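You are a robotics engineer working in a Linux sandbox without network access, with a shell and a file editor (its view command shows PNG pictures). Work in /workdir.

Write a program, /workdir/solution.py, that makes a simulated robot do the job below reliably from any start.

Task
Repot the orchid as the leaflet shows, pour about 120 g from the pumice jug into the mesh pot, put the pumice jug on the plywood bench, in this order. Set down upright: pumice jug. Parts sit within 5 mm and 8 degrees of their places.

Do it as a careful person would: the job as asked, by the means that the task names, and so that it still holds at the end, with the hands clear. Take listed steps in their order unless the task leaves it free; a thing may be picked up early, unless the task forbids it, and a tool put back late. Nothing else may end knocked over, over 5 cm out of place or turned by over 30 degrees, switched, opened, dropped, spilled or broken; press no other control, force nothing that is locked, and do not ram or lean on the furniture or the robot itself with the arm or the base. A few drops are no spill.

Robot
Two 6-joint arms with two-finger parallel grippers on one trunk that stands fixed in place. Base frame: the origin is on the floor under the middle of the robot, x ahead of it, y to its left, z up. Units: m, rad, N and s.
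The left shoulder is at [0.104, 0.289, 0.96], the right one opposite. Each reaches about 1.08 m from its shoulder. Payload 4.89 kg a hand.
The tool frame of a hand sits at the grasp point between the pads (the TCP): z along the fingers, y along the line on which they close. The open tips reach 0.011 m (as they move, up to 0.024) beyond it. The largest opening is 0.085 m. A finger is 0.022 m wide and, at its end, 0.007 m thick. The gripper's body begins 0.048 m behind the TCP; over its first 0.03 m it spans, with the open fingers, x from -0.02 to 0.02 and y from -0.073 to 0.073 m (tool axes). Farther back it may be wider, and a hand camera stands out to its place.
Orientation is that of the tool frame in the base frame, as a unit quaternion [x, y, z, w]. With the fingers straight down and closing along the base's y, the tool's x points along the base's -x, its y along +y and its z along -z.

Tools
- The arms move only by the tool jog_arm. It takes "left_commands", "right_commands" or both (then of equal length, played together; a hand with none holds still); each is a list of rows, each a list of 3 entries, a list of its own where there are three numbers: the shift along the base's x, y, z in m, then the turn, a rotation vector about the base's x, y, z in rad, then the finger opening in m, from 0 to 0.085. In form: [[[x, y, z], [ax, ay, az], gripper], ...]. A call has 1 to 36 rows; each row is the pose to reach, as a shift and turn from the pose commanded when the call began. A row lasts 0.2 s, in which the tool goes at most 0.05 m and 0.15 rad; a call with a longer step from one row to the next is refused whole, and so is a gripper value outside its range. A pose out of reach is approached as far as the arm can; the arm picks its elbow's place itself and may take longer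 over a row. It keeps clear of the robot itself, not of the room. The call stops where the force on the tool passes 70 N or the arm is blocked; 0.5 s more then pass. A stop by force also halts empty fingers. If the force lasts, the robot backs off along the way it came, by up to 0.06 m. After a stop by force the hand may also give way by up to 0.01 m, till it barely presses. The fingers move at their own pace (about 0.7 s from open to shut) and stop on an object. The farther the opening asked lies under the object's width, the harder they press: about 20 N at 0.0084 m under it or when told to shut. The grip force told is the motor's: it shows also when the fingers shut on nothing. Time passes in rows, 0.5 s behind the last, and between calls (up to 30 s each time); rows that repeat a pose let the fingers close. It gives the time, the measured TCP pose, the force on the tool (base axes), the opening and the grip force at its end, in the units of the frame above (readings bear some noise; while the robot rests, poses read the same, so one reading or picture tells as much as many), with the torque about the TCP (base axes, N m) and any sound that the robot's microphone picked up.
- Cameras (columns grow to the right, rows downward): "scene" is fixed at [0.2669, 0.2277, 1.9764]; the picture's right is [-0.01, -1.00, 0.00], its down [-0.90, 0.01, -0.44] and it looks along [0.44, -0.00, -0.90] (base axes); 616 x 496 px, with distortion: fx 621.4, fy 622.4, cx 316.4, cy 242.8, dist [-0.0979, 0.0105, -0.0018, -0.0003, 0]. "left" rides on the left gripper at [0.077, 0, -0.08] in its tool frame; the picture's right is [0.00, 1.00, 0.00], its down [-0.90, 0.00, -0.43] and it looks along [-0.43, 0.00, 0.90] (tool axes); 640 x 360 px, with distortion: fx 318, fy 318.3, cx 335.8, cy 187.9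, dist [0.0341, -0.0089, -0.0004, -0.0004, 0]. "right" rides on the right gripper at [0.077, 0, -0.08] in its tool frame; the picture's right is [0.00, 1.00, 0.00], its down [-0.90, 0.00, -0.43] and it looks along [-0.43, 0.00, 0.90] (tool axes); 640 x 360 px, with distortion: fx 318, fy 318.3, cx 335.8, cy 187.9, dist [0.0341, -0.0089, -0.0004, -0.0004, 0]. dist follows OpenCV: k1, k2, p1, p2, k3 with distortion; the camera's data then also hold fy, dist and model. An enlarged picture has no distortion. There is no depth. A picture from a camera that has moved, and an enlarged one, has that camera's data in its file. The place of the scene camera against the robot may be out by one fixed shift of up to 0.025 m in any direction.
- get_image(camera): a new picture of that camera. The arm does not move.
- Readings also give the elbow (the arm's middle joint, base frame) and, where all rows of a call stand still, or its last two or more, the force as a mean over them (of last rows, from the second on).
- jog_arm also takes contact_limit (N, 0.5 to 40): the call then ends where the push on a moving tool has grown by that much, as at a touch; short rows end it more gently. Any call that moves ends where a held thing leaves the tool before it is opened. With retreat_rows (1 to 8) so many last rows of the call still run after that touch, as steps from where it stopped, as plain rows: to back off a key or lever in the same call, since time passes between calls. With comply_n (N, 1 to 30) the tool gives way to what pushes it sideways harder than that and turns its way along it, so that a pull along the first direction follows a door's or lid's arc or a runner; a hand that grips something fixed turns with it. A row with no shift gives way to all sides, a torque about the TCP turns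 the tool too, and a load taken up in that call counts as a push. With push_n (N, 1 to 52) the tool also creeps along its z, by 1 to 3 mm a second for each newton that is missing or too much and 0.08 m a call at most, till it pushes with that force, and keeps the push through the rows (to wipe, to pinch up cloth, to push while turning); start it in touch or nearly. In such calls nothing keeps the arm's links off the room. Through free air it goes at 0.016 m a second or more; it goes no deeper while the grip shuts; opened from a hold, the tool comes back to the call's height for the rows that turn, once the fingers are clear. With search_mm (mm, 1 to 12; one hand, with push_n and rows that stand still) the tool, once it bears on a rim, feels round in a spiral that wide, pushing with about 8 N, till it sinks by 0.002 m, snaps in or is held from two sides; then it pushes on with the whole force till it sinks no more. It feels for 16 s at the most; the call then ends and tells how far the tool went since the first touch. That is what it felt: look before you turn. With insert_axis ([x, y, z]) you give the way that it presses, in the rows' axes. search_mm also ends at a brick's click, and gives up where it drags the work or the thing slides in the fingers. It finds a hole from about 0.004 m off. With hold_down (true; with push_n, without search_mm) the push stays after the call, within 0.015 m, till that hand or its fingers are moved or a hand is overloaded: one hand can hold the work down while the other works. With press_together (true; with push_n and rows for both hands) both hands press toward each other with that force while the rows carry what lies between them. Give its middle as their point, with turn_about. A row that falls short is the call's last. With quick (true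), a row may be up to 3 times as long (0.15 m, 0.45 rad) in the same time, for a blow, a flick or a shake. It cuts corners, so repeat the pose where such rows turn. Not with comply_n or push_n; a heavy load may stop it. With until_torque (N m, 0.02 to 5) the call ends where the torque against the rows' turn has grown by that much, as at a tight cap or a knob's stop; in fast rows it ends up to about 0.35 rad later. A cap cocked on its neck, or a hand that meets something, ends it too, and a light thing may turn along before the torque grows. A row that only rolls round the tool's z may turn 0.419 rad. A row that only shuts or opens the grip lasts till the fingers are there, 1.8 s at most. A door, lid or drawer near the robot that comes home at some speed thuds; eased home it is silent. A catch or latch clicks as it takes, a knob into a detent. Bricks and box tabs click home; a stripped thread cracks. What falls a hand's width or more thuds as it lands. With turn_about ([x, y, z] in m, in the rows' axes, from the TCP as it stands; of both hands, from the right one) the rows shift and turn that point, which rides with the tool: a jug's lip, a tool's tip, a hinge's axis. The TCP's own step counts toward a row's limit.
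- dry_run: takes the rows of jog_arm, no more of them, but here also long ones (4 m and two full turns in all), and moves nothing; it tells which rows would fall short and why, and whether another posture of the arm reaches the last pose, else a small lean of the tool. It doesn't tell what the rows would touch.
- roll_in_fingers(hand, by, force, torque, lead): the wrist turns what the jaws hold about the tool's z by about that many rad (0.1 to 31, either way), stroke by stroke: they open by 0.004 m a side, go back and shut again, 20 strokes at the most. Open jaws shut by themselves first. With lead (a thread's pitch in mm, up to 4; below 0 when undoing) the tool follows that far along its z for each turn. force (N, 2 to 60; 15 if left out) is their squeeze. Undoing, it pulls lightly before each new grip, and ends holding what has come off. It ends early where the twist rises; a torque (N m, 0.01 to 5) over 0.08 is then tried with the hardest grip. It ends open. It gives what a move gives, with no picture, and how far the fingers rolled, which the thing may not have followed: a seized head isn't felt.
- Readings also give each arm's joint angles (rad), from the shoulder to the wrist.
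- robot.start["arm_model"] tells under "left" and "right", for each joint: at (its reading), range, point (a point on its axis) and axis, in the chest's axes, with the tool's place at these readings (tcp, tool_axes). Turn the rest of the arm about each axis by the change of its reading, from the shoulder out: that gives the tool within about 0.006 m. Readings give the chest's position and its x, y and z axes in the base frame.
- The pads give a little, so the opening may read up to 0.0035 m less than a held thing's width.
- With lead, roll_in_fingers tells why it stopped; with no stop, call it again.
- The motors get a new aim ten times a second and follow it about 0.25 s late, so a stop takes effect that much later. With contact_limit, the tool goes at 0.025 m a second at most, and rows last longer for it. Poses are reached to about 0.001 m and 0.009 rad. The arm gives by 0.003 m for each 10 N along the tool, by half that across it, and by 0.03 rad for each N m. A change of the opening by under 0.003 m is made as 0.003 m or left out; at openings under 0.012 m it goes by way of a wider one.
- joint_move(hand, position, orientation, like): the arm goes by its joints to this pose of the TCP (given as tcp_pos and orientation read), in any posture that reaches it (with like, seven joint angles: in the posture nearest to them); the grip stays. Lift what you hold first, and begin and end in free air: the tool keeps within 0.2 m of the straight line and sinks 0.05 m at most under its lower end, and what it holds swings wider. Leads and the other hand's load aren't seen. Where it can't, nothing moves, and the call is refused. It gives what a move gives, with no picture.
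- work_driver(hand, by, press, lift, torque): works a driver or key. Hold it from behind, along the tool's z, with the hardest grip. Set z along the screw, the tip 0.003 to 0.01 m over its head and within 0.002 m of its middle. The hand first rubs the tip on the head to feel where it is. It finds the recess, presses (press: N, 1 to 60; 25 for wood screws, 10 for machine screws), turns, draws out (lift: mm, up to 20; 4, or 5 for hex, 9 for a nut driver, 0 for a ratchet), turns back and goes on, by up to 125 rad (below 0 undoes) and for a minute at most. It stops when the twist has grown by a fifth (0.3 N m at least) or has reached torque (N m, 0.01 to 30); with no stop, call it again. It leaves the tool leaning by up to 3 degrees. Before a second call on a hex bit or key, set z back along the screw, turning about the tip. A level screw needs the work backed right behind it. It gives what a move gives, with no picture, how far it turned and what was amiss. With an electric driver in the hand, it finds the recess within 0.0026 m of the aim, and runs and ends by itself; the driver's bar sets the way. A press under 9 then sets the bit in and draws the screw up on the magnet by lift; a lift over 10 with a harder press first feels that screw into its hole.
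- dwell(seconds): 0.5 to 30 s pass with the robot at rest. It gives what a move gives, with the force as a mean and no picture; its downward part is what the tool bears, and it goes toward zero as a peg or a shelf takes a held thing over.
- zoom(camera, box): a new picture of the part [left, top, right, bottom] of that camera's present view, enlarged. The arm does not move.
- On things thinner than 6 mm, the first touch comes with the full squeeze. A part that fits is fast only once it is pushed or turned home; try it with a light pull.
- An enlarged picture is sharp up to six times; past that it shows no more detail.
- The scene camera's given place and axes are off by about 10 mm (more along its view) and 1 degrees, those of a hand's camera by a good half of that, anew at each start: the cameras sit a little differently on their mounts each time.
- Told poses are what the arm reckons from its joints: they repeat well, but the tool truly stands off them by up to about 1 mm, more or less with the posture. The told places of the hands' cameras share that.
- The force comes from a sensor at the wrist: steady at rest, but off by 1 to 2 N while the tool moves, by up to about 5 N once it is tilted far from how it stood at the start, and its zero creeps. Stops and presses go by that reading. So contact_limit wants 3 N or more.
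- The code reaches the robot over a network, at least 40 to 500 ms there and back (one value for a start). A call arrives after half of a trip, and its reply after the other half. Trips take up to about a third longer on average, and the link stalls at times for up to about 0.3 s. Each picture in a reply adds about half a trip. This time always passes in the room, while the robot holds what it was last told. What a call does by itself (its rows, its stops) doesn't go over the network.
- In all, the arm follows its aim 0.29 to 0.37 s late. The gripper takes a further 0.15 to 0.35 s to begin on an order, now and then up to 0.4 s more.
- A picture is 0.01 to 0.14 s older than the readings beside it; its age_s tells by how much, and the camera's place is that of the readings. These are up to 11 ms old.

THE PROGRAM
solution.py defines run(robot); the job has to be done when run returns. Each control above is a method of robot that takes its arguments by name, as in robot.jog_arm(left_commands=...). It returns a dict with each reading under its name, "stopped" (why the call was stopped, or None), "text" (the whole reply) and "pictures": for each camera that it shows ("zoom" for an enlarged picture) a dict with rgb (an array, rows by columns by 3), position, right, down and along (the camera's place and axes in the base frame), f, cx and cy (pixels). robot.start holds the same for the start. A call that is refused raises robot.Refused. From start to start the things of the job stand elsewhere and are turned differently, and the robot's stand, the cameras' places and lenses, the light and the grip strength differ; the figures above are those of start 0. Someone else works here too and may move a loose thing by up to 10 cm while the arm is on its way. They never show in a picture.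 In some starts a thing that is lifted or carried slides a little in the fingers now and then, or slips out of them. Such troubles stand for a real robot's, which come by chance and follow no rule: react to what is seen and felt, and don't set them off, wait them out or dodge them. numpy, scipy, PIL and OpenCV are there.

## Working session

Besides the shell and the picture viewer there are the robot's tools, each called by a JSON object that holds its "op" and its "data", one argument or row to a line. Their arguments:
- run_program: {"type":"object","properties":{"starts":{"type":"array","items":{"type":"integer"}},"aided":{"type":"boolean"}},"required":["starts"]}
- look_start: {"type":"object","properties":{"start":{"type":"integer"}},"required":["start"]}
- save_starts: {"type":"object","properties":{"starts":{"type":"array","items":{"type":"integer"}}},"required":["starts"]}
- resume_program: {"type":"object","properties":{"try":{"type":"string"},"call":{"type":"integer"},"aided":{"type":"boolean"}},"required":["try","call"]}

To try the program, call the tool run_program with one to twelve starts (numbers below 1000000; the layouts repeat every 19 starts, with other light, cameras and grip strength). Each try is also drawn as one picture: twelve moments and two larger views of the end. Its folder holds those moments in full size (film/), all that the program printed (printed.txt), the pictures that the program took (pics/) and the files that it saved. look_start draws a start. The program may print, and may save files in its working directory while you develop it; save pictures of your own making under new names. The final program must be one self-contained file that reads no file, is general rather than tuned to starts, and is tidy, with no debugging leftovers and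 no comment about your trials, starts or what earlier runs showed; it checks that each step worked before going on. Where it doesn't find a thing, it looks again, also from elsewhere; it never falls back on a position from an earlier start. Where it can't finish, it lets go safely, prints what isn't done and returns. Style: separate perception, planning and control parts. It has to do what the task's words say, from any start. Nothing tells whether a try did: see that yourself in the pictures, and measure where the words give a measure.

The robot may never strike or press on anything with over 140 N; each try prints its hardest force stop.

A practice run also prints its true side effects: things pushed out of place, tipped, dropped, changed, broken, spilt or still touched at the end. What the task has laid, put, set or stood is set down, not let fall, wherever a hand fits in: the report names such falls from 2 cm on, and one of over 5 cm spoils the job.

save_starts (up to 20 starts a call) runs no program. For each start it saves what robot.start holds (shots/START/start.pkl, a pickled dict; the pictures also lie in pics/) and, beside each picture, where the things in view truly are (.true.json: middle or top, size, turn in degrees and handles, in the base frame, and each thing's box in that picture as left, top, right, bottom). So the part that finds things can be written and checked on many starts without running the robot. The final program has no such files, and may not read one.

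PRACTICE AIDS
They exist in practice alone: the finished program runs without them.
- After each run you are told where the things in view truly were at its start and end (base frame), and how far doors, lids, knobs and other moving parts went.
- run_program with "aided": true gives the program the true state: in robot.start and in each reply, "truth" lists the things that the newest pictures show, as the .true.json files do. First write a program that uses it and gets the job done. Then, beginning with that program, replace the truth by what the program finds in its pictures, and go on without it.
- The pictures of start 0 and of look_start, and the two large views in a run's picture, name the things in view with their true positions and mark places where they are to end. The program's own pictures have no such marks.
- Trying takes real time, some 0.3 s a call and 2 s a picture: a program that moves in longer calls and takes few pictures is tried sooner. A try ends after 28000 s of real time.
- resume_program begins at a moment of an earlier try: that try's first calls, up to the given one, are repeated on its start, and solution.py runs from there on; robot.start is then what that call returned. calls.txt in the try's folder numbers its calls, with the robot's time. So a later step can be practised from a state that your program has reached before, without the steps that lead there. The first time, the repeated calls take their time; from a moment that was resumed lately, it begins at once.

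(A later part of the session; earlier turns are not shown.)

{"op": "run_program", "data": {
  "starts": [373,374,375,376,377,378,379,380,381],
  "aided": false
}}

```text
start 373: the program ran to its end; ended at 1125 s after 366 calls; force stops 0; side effects: none; picture: runs/107_start373/film.png
truly, at the start (base frame, m): pot riser middle [0.701, 0.028, 0.75], turned -34.0 degrees; mesh pot middle [0.856, -0.014, 0.793], turned -172.0 degrees; air cone middle [0.791, 0.28, 0.764], turned 96.0 degrees; potbound orchid middle [0.964, 0.358, 0.869], turned -88.0 degrees; green cane middle [0.738, 0.348, 0.846], turned -90.0 degrees; water level gauge middle [0.735, 0.301, 0.791], turned -90.0 degrees; yellow name tag middle [0.736, 0.251, 0.791], turned -90.0 degrees; pumice jug middle [0.722, -0.144, 0.803], turned -85.0 degrees; plywood bench top [0.96, -0.179, 0.74], turned -90.0 degrees; green riser middle [0.75, -0.306, 0.807], turned -90.0 degrees; red riser middle [0.75, -0.254, 0.784], turned -90.0 degrees
truly, at the end (base frame, m): pot riser middle [0.879, 0.161, 0.758], turned -30.0 degrees; mesh pot middle [0.88, 0.16, 0.821], turned -90.0 degrees; potbound orchid middle [0.883, 0.163, 0.902], turned -91.0 degrees; green cane middle [0.928, 0.161, 0.932], turned -90.0 degrees; water level gauge middle [0.859, 0.12, 0.877], turned -90.0 degrees; yellow name tag middle [0.859, 0.202, 0.887], turned -152.0 degrees; pumice jug middle [0.675, -0.15, 0.803], turned 158.0 degrees; plywood bench top [0.96, -0.179, 0.74], turned -90.0 degrees; blue riser middle [0.75, -0.358, 0.799], turned -90.0 degrees; yellow riser middle [0.75, -0.41, 0.792], turned -90.0 degrees; green riser middle [0.75, -0.306, 0.807], turned -90.0 degrees; pressure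 gauge middle [0.75, -0.462, 0.771], turned -90.0 degrees
Done; about 116 g were poured.

start 374: the program ran to its end; ended at 1137 s after 350 calls; force stops 0; side effects: none; picture: runs/107_start374/film.png
truly, at the start (base frame, m): pot riser middle [0.585, 0.079, 0.75], turned -85.0 degrees; mesh pot middle [0.805, -0.102, 0.793], turned 19.0 degrees; air cone middle [0.659, 0.185, 0.764], turned -51.0 degrees; potbound orchid middle [0.836, 0.354, 0.869], turned -75.0 degrees; green cane middle [0.638, 0.349, 0.846], turned -90.0 degrees; water level gauge middle [0.635, 0.301, 0.791], turned -90.0 degrees; yellow name tag middle [0.636, 0.251, 0.791], turned -90.0 degrees; pumice jug middle [0.617, -0.147, 0.803], turned -13.0 degrees; plywood bench top [0.86, -0.179, 0.74], turned -90.0 degrees; green riser middle [0.65, -0.306, 0.807], turned -90.0 degrees; red riser middle [0.65, -0.254, 0.784], turned -90.0 degrees; blue riser middle [0.65, -0.358, 0.799], turned -90.0 degrees; yellow riser middle [0.65, -0.41, 0.792], turned -90.0 degrees
truly, at the end (base frame, m): pot riser middle [0.78, 0.161, 0.758], turned -90.0 degrees; mesh pot middle [0.781, 0.16, 0.821], turned -90.0 degrees; potbound orchid middle [0.782, 0.164, 0.902], turned -90.0 degrees; green cane middle [0.827, 0.16, 0.932], turned -94.0 degrees; water level gauge middle [0.759, 0.12, 0.877], turned -88.0 degrees; yellow name tag middle [0.76, 0.202, 0.887], turned -152.0 degrees; pumice jug middle [0.611, -0.093, 0.803], turned 157.0 degrees; plywood bench top [0.86, -0.179, 0.74], turned -90.0 degrees; blue riser middle [0.65, -0.358, 0.799], turned -90.0 degrees; yellow riser middle [0.65, -0.41, 0.792], turned -90.0 degrees; green riser middle [0.65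, -0.306, 0.807], turned -90.0 degrees; pressure gauge middle [0.65, -0.462, 0.771], turned -90.0 degrees; red riser middle [0.65, -0.254, 0.784], turned -90.0 degrees
Done; about 118 g were poured.

start 375: the program ran to its end; ended at 996 s after 309 calls; force stops 0; side effects: none; picture: runs/107_start375/film.png
truly, at the start (base frame, m): pot riser middle [0.668, 0.067, 0.75], turned -65.0 degrees; mesh pot middle [0.88, 0.016, 0.793], turned -90.0 degrees; air cone middle [0.666, 0.181, 0.764], turned 46.0 degrees; potbound orchid middle [0.846, 0.405, 0.869], turned -87.0 degrees; green cane middle [0.688, 0.398, 0.846], turned -90.0 degrees; water level gauge middle [0.685, 0.351, 0.791], turned -90.0 degrees; yellow name tag middle [0.686, 0.301, 0.791], turned -90.0 degrees; pumice jug middle [0.688, -0.08, 0.803], turned 88.0 degrees; plywood bench top [0.91, -0.129, 0.74], turned -90.0 degrees; outgrown clear pot middle [0.846, 0.401, 0.776], turned -87.0 degrees
truly, at the end (base frame, m): pot riser middle [0.829, 0.211, 0.758], turned -90.0 degrees; mesh pot middle [0.83, 0.212, 0.821], turned -91.0 degrees; potbound orchid middle [0.834, 0.216, 0.902], turned -94.0 degrees; green cane middle [0.875, 0.213, 0.932], turned -95.0 degrees; water level gauge middle [0.809, 0.171, 0.877], turned -77.0 degrees; yellow name tag middle [0.809, 0.253, 0.887], turned -153.0 degrees; pumice jug middle [0.635, -0.103, 0.803], turned 160.0 degrees; plywood bench top [0.91, -0.129, 0.74], turned -90.0 degrees; yellow riser middle [0.7, -0.36, 0.792], turned -90.0 degrees; blue riser middle [0.7, -0.308, 0.799], turned -90.0 degrees; pressure gauge middle [0.7, -0.412, 0.771], turned -90.0 degrees; green riser middle [0.7, -0.256, 0.807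], turned -90.0 degrees
Done; about 116 g were poured.

start 376: the program ran to its end; ended at 1074 s after 338 calls; force stops 0; side effects: none; picture: runs/107_start376/film.png
truly, at the start (base frame, m): pot riser middle [0.677, 0.228, 0.75], turned -95.0 degrees; mesh pot middle [0.846, 0.064, 0.793], turned 105.0 degrees; air cone middle [0.741, 0.429, 0.764], turned 47.0 degrees; potbound orchid middle [0.834, 0.5, 0.869], turned -99.0 degrees; green cane middle [0.688, 0.449, 0.846], turned -90.0 degrees; water level gauge middle [0.685, 0.401, 0.791], turned -90.0 degrees; yellow name tag middle [0.686, 0.351, 0.791], turned -90.0 degrees; pumice jug middle [0.676, -0.045, 0.803], turned -150.0 degrees; plywood bench top [0.91, -0.079, 0.74], turned -90.0 degrees; green riser middle [0.7, -0.206, 0.807], turned -90.0 degrees; red riser middle [0.7, -0.154, 0.784], turned -90.0 degrees; blue riser middle [0.7, -0.258, 0.799], turned -90.0 degrees; yellow riser middle [0.7, -0.31, 0.792], turned -90.0 degrees
truly, at the end (base frame, m): pot riser middle [0.83, 0.26, 0.758], turned -90.0 degrees; mesh pot middle [0.83, 0.261, 0.821], turned -90.0 degrees; potbound orchid middle [0.831, 0.266, 0.902], turned -90.0 degrees; green cane middle [0.877, 0.261, 0.932], turned -106.0 degrees; water level gauge middle [0.809, 0.22, 0.877], turned -90.0 degrees; yellow name tag middle [0.809, 0.302, 0.887], turned -152.0 degrees; pumice jug middle [0.659, -0.058, 0.803], turned 168.0 degrees; plywood bench top [0.91, -0.079, 0.74], turned -90.0 degrees; yellow riser middle [0.7, -0.31, 0.792], turned -90.0 degrees; pressure gauge middle [0.7, -0.362, 0.771], turned -90.0 degrees; blue riser middle [0.7, -0.258, 0.799], turned -90.0 degrees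; nozzle strainer middle [0.7, -0.439, 0.759], turned -90.0 degrees
Done; about 117 g were poured.

start 377: the program ran to its end; ended at 1071 s after 335 calls; force stops 0; side effects: none; picture: runs/107_start377/film.png
truly, at the start (base frame, m): pot riser middle [0.596, 0.01, 0.75], turned -8.0 degrees; mesh pot middle [0.764, -0.059, 0.793], turned 92.0 degrees; air cone middle [0.559, 0.143, 0.764], turned 42.0 degrees; potbound orchid middle [0.73, 0.391, 0.869], turned -119.0 degrees; green cane middle [0.588, 0.349, 0.846], turned -90.0 degrees; water level gauge middle [0.585, 0.301, 0.791], turned -90.0 degrees; yellow name tag middle [0.586, 0.251, 0.791], turned -90.0 degrees; pumice jug middle [0.57, -0.152, 0.803], turned -130.0 degrees; plywood bench top [0.81, -0.179, 0.74], turned -90.0 degrees; outgrown clear pot middle [0.728, 0.388, 0.776], turned -119.0 degrees; glazed cover pot middle [0.73, 0.161, 0.798], turned -90.0 degrees; green riser middle [0.6, -0.306, 0.807], turned -90.0 degrees; red riser middle [0.6, -0.254, 0.784], turned -90.0 degrees
truly, at the end (base frame, m): pot riser middle [0.731, 0.161, 0.758], turned -30.0 degrees; mesh pot middle [0.732, 0.162, 0.821], turned -89.0 degrees; potbound orchid middle [0.734, 0.165, 0.902], turned -90.0 degrees; green cane middle [0.779, 0.161, 0.932], turned -93.0 degrees; water level gauge middle [0.711, 0.121, 0.877], turned -90.0 degrees; yellow name tag middle [0.71, 0.204, 0.887], turned -152.0 degrees; pumice jug middle [0.544, -0.087, 0.803], turned 135.0 degrees; plywood bench top [0.81, -0.179, 0.74], turned -90.0 degrees; blue riser middle [0.6, -0.358, 0.799], turned -90.0 degrees; yellow riser middle [0.6, -0.41, 0.792], turned -90.0 degrees; green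 riser middle [0.6, -0.306, 0.807], turned -90.0 degrees; red riser middle [0.6, -0.254, 0.784], turned -90.0 degrees
Done; about 121 g were poured.

start 378: the program ran to its end; ended at 1127 s after 363 calls; force stops 0; side effects: none; picture: runs/107_start378/film.png
truly, at the start (base frame, m): pot riser middle [0.572, 0.082, 0.75], turned -126.0 degrees; mesh pot middle [0.885, -0.053, 0.793], turned 168.0 degrees; air cone middle [0.747, -0.11, 0.764], turned 18.0 degrees; potbound orchid middle [0.703, 0.374, 0.869], turned -112.0 degrees; green cane middle [0.588, 0.349, 0.846], turned -90.0 degrees; water level gauge middle [0.585, 0.301, 0.791], turned -90.0 degrees; yellow name tag middle [0.586, 0.251, 0.791], turned -90.0 degrees; pumice jug middle [0.565, -0.144, 0.803], turned 31.0 degrees; plywood bench top [0.81, -0.179, 0.74], turned -90.0 degrees; green riser middle [0.6, -0.306, 0.807], turned -90.0 degrees; red riser middle [0.6, -0.254, 0.784], turned -90.0 degrees; blue riser middle [0.6, -0.358, 0.799], turned -90.0 degrees; outgrown clear pot middle [0.701, 0.37, 0.776], turned -112.0 degrees; glazed cover pot middle [0.73, 0.161, 0.798], turned -90.0 degrees; yellow riser middle [0.6, -0.41, 0.792], turned -90.0 degrees
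truly, at the end (base frame, m): pot riser middle [0.729, 0.161, 0.758], turned -150.0 degrees; mesh pot middle [0.731, 0.162, 0.821], turned -90.0 degrees; air cone middle [0.733, 0.163, 0.796], turned 0.0 degrees; potbound orchid middle [0.733, 0.168, 0.902], turned -90.0 degrees; green cane middle [0.777, 0.162, 0.932], turned -90.0 degrees; water level gauge middle [0.71, 0.122, 0.877], turned -91.0 degrees; yellow name tag middle [0.71, 0.204, 0.887], turned -152.0 degrees; pumice jug middle [0.544, -0.086, 0.803], turned 133.0 degrees; plywood bench top [0.81, -0.179, 0.74], turned -90.0 degrees; blue riser middle [0.6, -0.358, 0.799], turned -90.0 degrees; yellow riser middle [0.6, -0.41, 0.792], turned -90.0 degrees; green riser middle [0.6, -0.306, 0.807], turned -90.0 degrees; pressure gauge middle [0.6, -0.462, 0.771], turned -90.0 degrees; red riser middle [0.6, -0.254, 0.784], turned -90.0 degrees
Done; about 117 g were poured.

start 379: the program ran to its end; ended at 1054 s after 312 calls; force stops 0; side effects: none; picture: runs/107_start379/film.png
truly, at the start (base frame, m): pot riser middle [0.719, 0.075, 0.75], turned -176.0 degrees; mesh pot middle [0.958, -0.054, 0.793], turned -156.0 degrees; air cone middle [0.659, 0.375, 0.764], turned -28.0 degrees; potbound orchid middle [0.83, 0.377, 0.869], turned -71.0 degrees; green cane middle [0.738, 0.349, 0.846], turned -90.0 degrees; water level gauge middle [0.735, 0.301, 0.791], turned -90.0 degrees; yellow name tag middle [0.736, 0.251, 0.791], turned -90.0 degrees; pumice jug middle [0.779, -0.056, 0.803], turned 88.0 degrees; plywood bench top [0.96, -0.179, 0.74], turned -90.0 degrees
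truly, at the end (base frame, m): pot riser middle [0.88, 0.161, 0.758], turned -150.0 degrees; mesh pot middle [0.88, 0.162, 0.821], turned -90.0 degrees; potbound orchid middle [0.882, 0.166, 0.902], turned -90.0 degrees; green cane middle [0.925, 0.16, 0.932], turned -92.0 degrees; water level gauge middle [0.858, 0.121, 0.877], turned -82.0 degrees; yellow name tag middle [0.857, 0.203, 0.887], turned -152.0 degrees; pumice jug middle [0.684, -0.152, 0.803], turned 158.0 degrees; plywood bench top [0.96, -0.179, 0.74], turned -90.0 degrees; blue riser middle [0.75, -0.358, 0.799], turned -90.0 degrees; yellow riser middle [0.75, -0.41, 0.792], turned -90.0 degrees; green riser middle [0.75, -0.306, 0.807], turned -90.0 degrees; pressure gauge middle [0.75, -0.462, 0.771], turned -90.0 degrees
While placing the orchid: the orchid is not in the hand.
Done; about 115 g were poured.

start 380: the program ran to its end; ended at 1061 s after 325 calls; force stops 0; side effects: none; picture: runs/107_start380/film.png
truly, at the start (base frame, m): pot riser middle [0.803, 0.106, 0.75], turned -85.0 degrees; mesh pot middle [1.034, -0.022, 0.793], turned -64.0 degrees; air cone middle [0.72, 0.225, 0.764], turned -78.0 degrees; potbound orchid middle [0.818, 0.441, 0.869], turned -89.0 degrees; green cane middle [0.738, 0.449, 0.846], turned -90.0 degrees; water level gauge middle [0.735, 0.401, 0.791], turned -90.0 degrees; yellow name tag middle [0.736, 0.351, 0.791], turned -90.0 degrees; pumice jug middle [0.76, -0.043, 0.803], turned 111.0 degrees; plywood bench top [0.96, -0.079, 0.74], turned -90.0 degrees; green riser middle [0.75, -0.206, 0.807], turned -90.0 degrees; red riser middle [0.75, -0.154, 0.784], turned -90.0 degrees; blue riser middle [0.75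, -0.258, 0.799], turned -90.0 degrees; yellow riser middle [0.75, -0.31, 0.792], turned -90.0 degrees
truly, at the end (base frame, m): pot riser middle [0.88, 0.261, 0.758], turned -90.0 degrees; mesh pot middle [0.879, 0.261, 0.821], turned -91.0 degrees; potbound orchid middle [0.882, 0.263, 0.902], turned -91.0 degrees; green cane middle [0.926, 0.26, 0.932], turned -92.0 degrees; water level gauge middle [0.858, 0.221, 0.877], turned -90.0 degrees; yellow name tag middle [0.857, 0.302, 0.887], turned -153.0 degrees; pumice jug middle [0.685, -0.055, 0.803], turned 163.0 degrees; plywood bench top [0.96, -0.079, 0.74], turned -90.0 degrees; yellow riser middle [0.75, -0.31, 0.792], turned -90.0 degrees; pressure gauge middle [0.75, -0.362, 0.771], turned -90.0 degrees
Done; about 120 g were poured.

start 381: the program ran to its end; ended at 988 s after 319 calls; force stops 0; side effects: none; picture: runs/107_start381/film.png
truly, at the start (base frame, m): pot riser middle [0.619, 0.126, 0.75], turned -97.0 degrees; mesh pot middle [0.782, 0.061, 0.793], turned 93.0 degrees; air cone middle [0.621, 0.257, 0.764], turned -49.0 degrees; potbound orchid middle [0.742, 0.499, 0.869], turned -90.0 degrees; green cane middle [0.638, 0.448, 0.846], turned -90.0 degrees; water level gauge middle [0.635, 0.401, 0.791], turned -90.0 degrees; yellow name tag middle [0.636, 0.351, 0.791], turned -90.0 degrees; pumice jug middle [0.62, -0.018, 0.803], turned -82.0 degrees; plywood bench top [0.86, -0.079, 0.74], turned -90.0 degrees
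truly, at the end (base frame, m): pot riser middle [0.779, 0.262, 0.758], turned -90.0 degrees; mesh pot middle [0.781, 0.261, 0.821], turned -90.0 degrees; potbound orchid middle [0.783, 0.263, 0.902], turned -90.0 degrees; green cane middle [0.829, 0.263, 0.932], turned -97.0 degrees; water level gauge middle [0.76, 0.22, 0.877], turned -90.0 degrees; yellow name tag middle [0.759, 0.302, 0.887], turned -152.0 degrees; pumice jug middle [0.613, -0.052, 0.803], turned 159.0 degrees; plywood bench top [0.86, -0.079, 0.74], turned -90.0 degrees; yellow riser middle [0.65, -0.31, 0.792], turned -90.0 degrees; pressure gauge middle [0.65, -0.362, 0.771], turned -90.0 degrees; blue riser middle [0.65, -0.258, 0.799], turned -90.0 degrees; green riser middle [0.65, -0.206, 0.807], turned -90.0 degrees
Done; about 118 g were poured.
```

View /workdir/runs/106_start364/film/08_781s.png

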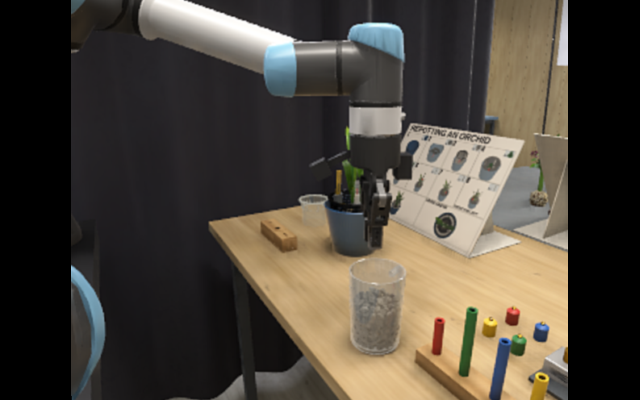

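```bash
cd /workdir && python - <<'E'
import numpy as np
D={373:((.96,-.179),(.879,.161),(.88,.16),(.883,.163),(.928,.161),(.859,.12),(.859,.202)),
374:((.86,-.179),(.78,.161),(.781,.16),(.782,.164),(.827,.16),(.759,.12),(.76,.202)),
375:((.91,-.129),(.829,.211),(.83,.212),(.834,.216),(.875,.213),(.809,.171),(.809,.253)),
376:((.91,-.079),(.83,.26),(.83,.261),(.831,.266),(.877,.261),(.809,.22),(.809,.302)),
377:((.81,-.179),(.731,.161),(.732,.162),(.734,.165),(.779,.161),(.711,.121),(.71,.204)),
378:((.81,-.179),(.729,.161),(.731,.162),(.733,.168),(.777,.162),(.71,.122),(.71,.204)),
379:((.96,-.179),(.88,.161),(.88,.162),(.882,.166),(.925,.16),(.858,.121),(.857,.203)),
380:((.96,-.079),(.88,.261),(.879,.261),(.882,.263),(.926,.26),(.858,.221),(.857,.302)),
381:((.86,-.079),(.779,.262),(.781,.261),(.783,.263),(.829,.263),(.76,.22),(.759,.302))}
off=[(0,0),(0,0),(0,.0043),(.047,0),(-.0211,-.0397),(-.0225,.0424)]
print("riser mesh orchid cane gauge tag (mm)")
for s,v in D.items():
    C=np.array(v[0])+(-.08,.34)
    print(s,[float(round(1e3*np.hypot(*(np.array(p[:2])-C-o)),1)) for p,o in zip(v[1:],off)])
E
ls runs/106_start364/pics | grep png | tr '\n' ' ' | cut -c1-2500; echo; ls runs/107_start379/pics | grep png | tr '\n' ' '| cut -c1-2000; sed -n 1636,1812p solution.py
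```

```text
riser mesh orchid cane gauge tag (mm)
373 [1.0, 1.0, 3.8, 1.0, 1.3, 2.1]
374 [0.0, 1.4, 2.4, 1.0, 1.3, 2.9]
375 [1.0, 1.0, 4.1, 2.8, 0.3, 1.6]
376 [1.0, 0.0, 1.2, 0.0, 1.3, 2.1]
377 [1.0, 2.2, 4.0, 2.0, 2.1, 2.6]
378 [1.0, 1.4, 4.0, 1.0, 1.3, 2.6]
379 [0.0, 1.0, 2.1, 2.2, 0.9, 0.6]
380 [0.0, 1.0, 3.0, 1.4, 0.9, 1.5]
381 [1.4, 1.0, 3.8, 2.8, 1.7, 2.1]
000_left.png 000_right.png 000_scene.png 005_left.png 008_left.png 010_left.png 014_left.png 017_left.png 019_left.png 024_left.png 026_left.png 029_zoom.png 032_zoom.png 035_zoom.png 037_zoom.png 040_zoom.png 042_zoom.png 047_zoom.png 050_zoom.png 051_zoom.png 053_zoom.png 056_zoom.png 060_zoom.png 073_zoom.png 075_zoom.png 079_zoom.png 085_zoom.png 095_zoom.png 097_zoom.png 099_zoom.png 101_zoom.png 105_zoom.png 112_zoom.png 120_zoom.png 122_zoom.png 126_zoom.png 128_zoom.png 134_zoom.png 143_zoom.png 146_zoom.png 149_zoom.png 155_zoom.png 163_zoom.png 165_zoom.png 167_zoom.png 170_zoom.png 172_zoom.png 177_zoom.png 186_zoom.png 188_zoom.png 191_zoom.png 193_zoom.png 195_zoom.png 208_zoom.png 212_zoom.png 215_zoom.png 217_zoom.png 219_zoom.png 232_zoom.png 235_zoom.png 237_zoom.png 239_zoom.png 241_zoom.png 250_zoom.png 252_zoom.png 254_zoom.png 267_zoom.png 269_zoom.png 271_zoom.png 274_zoom.png 285_zoom.png 288_zoom.png 293_zoom.png 297_zoom.png 299_zoom.png 301_zoom.png 309_zoom.png 311_zoom.png 313_left.png 315_left.png 317_left.png 320_left.png 322_left.png 324_left.png 328_zoom.png 330_zoom.png 341_zoom.png 344_zoom.png 350_zoom.png 353_zoom.png 355_zoom.png 357_zoom.png 359_zoom.png 361_zoom.png 364_zoom.png 366_zoom.png 368_zoom.png 373_zoom.png 377_zoom.png 379_zoom.png 381_zoom.png 391_zoom.png 393_zoom.png 405_zoom.png 407_zoom.png 413_zoom.png 416_zoom.png 418_zoom.png 420_zoom.png 426_zoom.png 430_zoom.png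 432_zoom.png 434_zoom.png 438_zoom.png 441_zoom.png 447_zoom.png 451_zoom.png 453_zoom.png 455_zoom.png 459_zoom.png 463_zoom.png 465_zoom.png 467_zoom.png 475_zoom.png 478_zoom.png 480_zoom.png 

000_left.png 000_right.png 000_scene.png 005_left.png 008_left.png 010_left.png 015_left.png 018_left.png 020_left.png 026_left.png 028_left.png 032_zoom.png 035_zoom.png 038_zoom.png 041_zoom.png 045_zoom.png 048_zoom.png 053_zoom.png 056_zoom.png 057_zoom.png 059_zoom.png 062_zoom.png 064_zoom.png 071_zoom.png 079_zoom.png 082_zoom.png 084_zoom.png 087_zoom.png 091_zoom.png 097_zoom.png 105_zoom.png 107_zoom.png 110_zoom.png 112_zoom.png 118_zoom.png 126_zoom.png 129_zoom.png 132_zoom.png 134_zoom.png 137_zoom.png 146_zoom.png 148_zoom.png 151_zoom.png 156_zoom.png 165_zoom.png 168_zoom.png 170_zoom.png 172_zoom.png 174_zoom.png 189_zoom.png 192_zoom.png 195_zoom.png 197_zoom.png 199_zoom.png 212_zoom.png 214_zoom.png 216_zoom.png 219_zoom.png 221_zoom.png 234_zoom.png 236_zoom.png 238_zoom.png 242_zoom.png 253_zoom.png 256_zoom.png 261_zoom.png 265_zoom.png 267_zoom.png 269_zoom.png 274_zoom.png 277_zoom.png 279_zoom.png 281_zoom.png 283_zoom.png 285_zoom.png 288_zoom.png 290_zoom.png 295_zoom.png 299_zoom.png 301_zoom.png 303_zoom.png 308_zoom.png 311_zoom.png 317_zoom.png 321_zoom.png 323_zoom.png 325_zoom.png 329_zoom.png 336_zoom.png 340_zoom.png 342_zoom.png 344_zoom.png 354_zoom.png 356_zoom.png 359_zoom.png 

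class Hand:
    """Takes things and puts them in their places."""

    def __init__(self, arm, bench):
        self.arm, self.bench = arm, bench
        self.plan = None            # the transfer under way while the hand holds a thing
        self.tried = []             # the grips that have been tried since the last one that held
        self.jostled = False        # whether a thing has met the mesh pot on its way in, and may have pushed it

    def choose(self, thing, offers):
        """A transfer, and the way to it, for the first offer of a handling and goals that can be carried out.

        A grip that has just failed is tried again only if there is no other."""
        for give in GIVES:
            space, whole = self.bench.space(thing, give=give), self.bench.space(give=give)
            for part, goals in offers(space):
                for plan in islice(plan_transfers(space, part, self.bench.places[part], goals), 20):
                    if not give and any(alike(plan.approach[-1], tool) for tool in self.tried):
                        continue
                    if space.route(plan.lift[-1], plan.entry[0], part.held[1], part, plan.held) is not None:
                        way = whole.route(self.arm.aim, plan.approach[0], part.opening)
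                        if way is not None:
                            return plan, way
        raise Failed(f"there is no way to move the {thing.name}")

    def get_ready(self, part, offers):
        """Takes the open hand up to a thing, and plans anew if that has been moved in the meantime."""
        unmoved = False
        for _ in range(3):
            plan, way = self.choose(part, offers)
            self.arm.opening = plan.part.opening
            self.arm.travel([*way[::2], way[-1]])
            if unmoved or self.bench.still_there(part):
                return plan
            before = spot(self.bench.places[part])
            self.bench.look(part)
            unmoved = norm(spot(self.bench.places[part]) - before) < 0.004
        raise Failed(f"the {part.name} does not stay where it is")

    def take(self, thing, offers):
        """Grips a thing and lifts it; the fingers feel their way in."""
        plan = self.get_ready(thing, offers)
        part = plan.part
        self.bench.homes.setdefault(part, self.bench.places[part])
        self.tried.append(plan.approach[-1])
        arrived = self.arm.feel(plan.approach)
        if part.flat and norm(spot(self.arm.pose()) - spot(plan.approach[-1])) < 0.003:
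            if arrived:
                self.arm.feel([at(-0.006 * Z) @ plan.approach[-1]], 0.001)
            rise = (self.arm.pose()[2, 3] - plan.approach[-1][2, 3]) * Z
            plan = plan.regripped(inv(at(rise) @ plan.lift[0]) @ self.bench.places[part])
        elif not arrived:
            self.arm.follow(plan.approach[:1], 0.01)
            raise Failed(f"the fingers met something on their way to the {part.name}")
        self.plan = plan
        self.arm.grip(part.squeeze)
        if not (self.arm.holds(part) and self.arm.follow(plan.lift, 0.01) and self.arm.holds(part)):
            raise Failed(f"the {part.name} is not in the hand")
        self.tried.clear()

    def carry(self, tool):
        """Takes the hand with the held thing to a pose."""
        arm, part, held = self.arm, self.plan.part, self.plan.held
        for give in GIVES:
            way = self.bench.space(part, give=give).route(arm.aim, tool, arm.width() + 0.002, part, held)
            if way is not None:
                break
        else:
            raise Failed(f"there is no way to carry the {part.name}")
        arm.travel([*way[::2], way[-1]])
        if not arm.holds(part):
            raise Failed(f"the {part.name} is no longer in the hand")

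    def check_grip(self):
        """Looks at the held thing, and allows for it if it has slid."""
        arm, part, held = self.arm, self.plan.part, self.plan.held
        if np.isfinite(part.slack):
            seen, support = held_pose(part, arm.picture(apply(arm.pose() @ held, part.surface)), arm.pose(), held)
            if support > 0.5 and norm(spot(seen) - spot(held)) > part.slack:
                self.plan = self.plan.regripped(seen)

    def lower(self):
        """Lowers the held thing until it rests in its place, feeling for the opening if it is blocked."""
        arm, part, entry = self.arm, self.plan.part, self.plan.entry
        seat, path = entry[-1], entry[:-1]
        across = toward(bearing(seat[:3, 1]))
        step = 0.0015 if part in RODS else 0.005        # a rod that meets a rim is easily pushed out of the fingers
        for nudge in NUDGES * (2 if np.isfinite(part.slack) else 1):
            shift = at(nudge @ [np.cross(across, Z), across])
            free = (arm.feel(shift @ [*path, at(0.005 * Z) @ seat], step)
                    and arm.feel([shift @ at(-0.008 * Z) @ seat], 0.001))
            height = arm.pose()[2, 3] - seat[2, 3]
            if not arm.holds(part):
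                break
            if not free and height < part.early:
                return
            self.jostled = True
            clear = entry[0] if free else at(0.006 * Z) @ inv(shift) @ arm.pose()
            arm.follow([shift @ clear], 0.01)
            path = [clear, *(pose for pose in entry[:-1] if pose[2, 3] < clear[2, 3] - 0.003)]
        arm.follow(entry[:1], 0.01)
        raise Failed(f"the {part.name} does not go into its place")

    def put(self):
        """Carries the held thing to its goal, sets it down and draws back."""
        self.carry(self.plan.entry[0])
        self.check_grip()
        self.lower()
        plan, self.plan = self.plan, None
        shift = at(spot(self.arm.pose()) - spot(plan.entry[-1]))
        self.bench.move(plan.part, plan.goal)
        self.arm.let_go(plan.part.release)
        self.arm.follow(shift @ plan.retreat, 0.01)

    def free(self):
        """After a mishap: puts back what is still held, or sets it down on the spot, and lets go."""
        if self.plan is None:
            return
        arm, plan = self.arm, self.plan
        if arm.holds(plan.part):
            try:
                self.plan = plan.undone()
                return self.put()
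            except Failed:
                pose = arm.aim @ plan.held
                upright = at(spot(pose), yaw_of(pose)) @ inv(plan.held)
                if arm.holds(plan.part):
                    arm.feel([upright, at(-0.3 * Z) @ upright])
        self.plan, self.bench.lost[plan.part] = None, spot(arm.pose() @ plan.held)
        arm.let_go(plan.part.opening)
        arm.feel([at(spot(plan.approach[0]) - spot(plan.approach[-1])) @ arm.aim])

    def offers(self, part, space):
        """Ways to handle a part, each with goals: its seat, or else stops on the way there."""
        bench = self.bench
        pose, seat = bench.places[part], bench.seat(part)
        if bench.fallen(part):
            yield from rescues(space, part, pose, seat, bench.homes.get(part, seat))
            return
        if norm(spot(seat) - spot(pose)) < 0.012:
            part = replace(part, lift=0.004, entry=0.004, slack=np.inf)
        elif bench.in_pot(part):
            part = replace(part, lift=part.entry)
        yield part, [(seat, 0)]
        if np.isfinite(plan_end(space, part, seat, part.entry, part.release)[0]).any():
            yield from product([part], detours(space, part, pose, seat))

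    def install(self, part):
        """Moves a part until it is seen to sit in its place; the mesh pot is set right again if it was pushed."""
        bench, in_mesh = self.bench, SEATS[part][0] == MESH
        for allowed in (part.aim,) * 3 + (0.9,) * 3:
            if not bench.in_pot(MESH):
                bench.check_cover()
            elif in_mesh and self.jostled:
                bench.look(MESH)
            self.jostled = False
            bench.look(part)
            if bench.misfit(part) < allowed:
                break
            if in_mesh and bench.misfit(MESH) > 1.5:
                self.right_mesh()
            self.take(part, partial(self.offers, part))
            self.put()
        else:
            raise Failed(f"the {part.name} does not sit in its place")
        if in_mesh:
            self.right_mesh()

    def right_mesh(self):
        mesh = replace(MESH, aim=0.8) if self.bench.in_pot(ORCHID) else MESH     # planted, it is harder to set
        if self.bench.misfit(MESH) > mesh.aim:
            self.install(mesh)


class Pouring:
    """Pours in rounds, and reads in between how far the level in the jug has sunk."""
```

View /workdir/runs/107_start379/film.png

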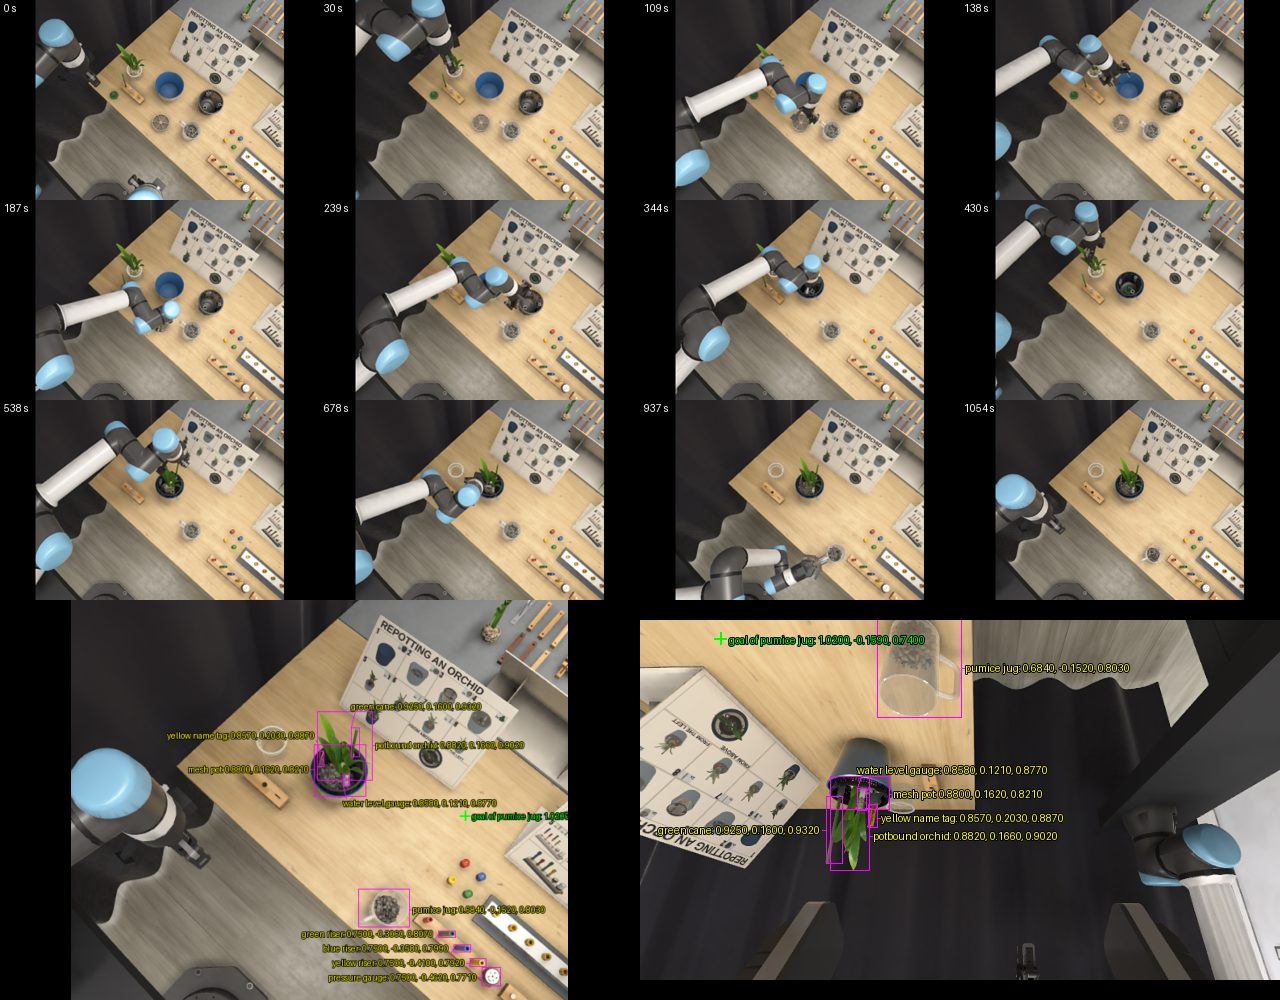

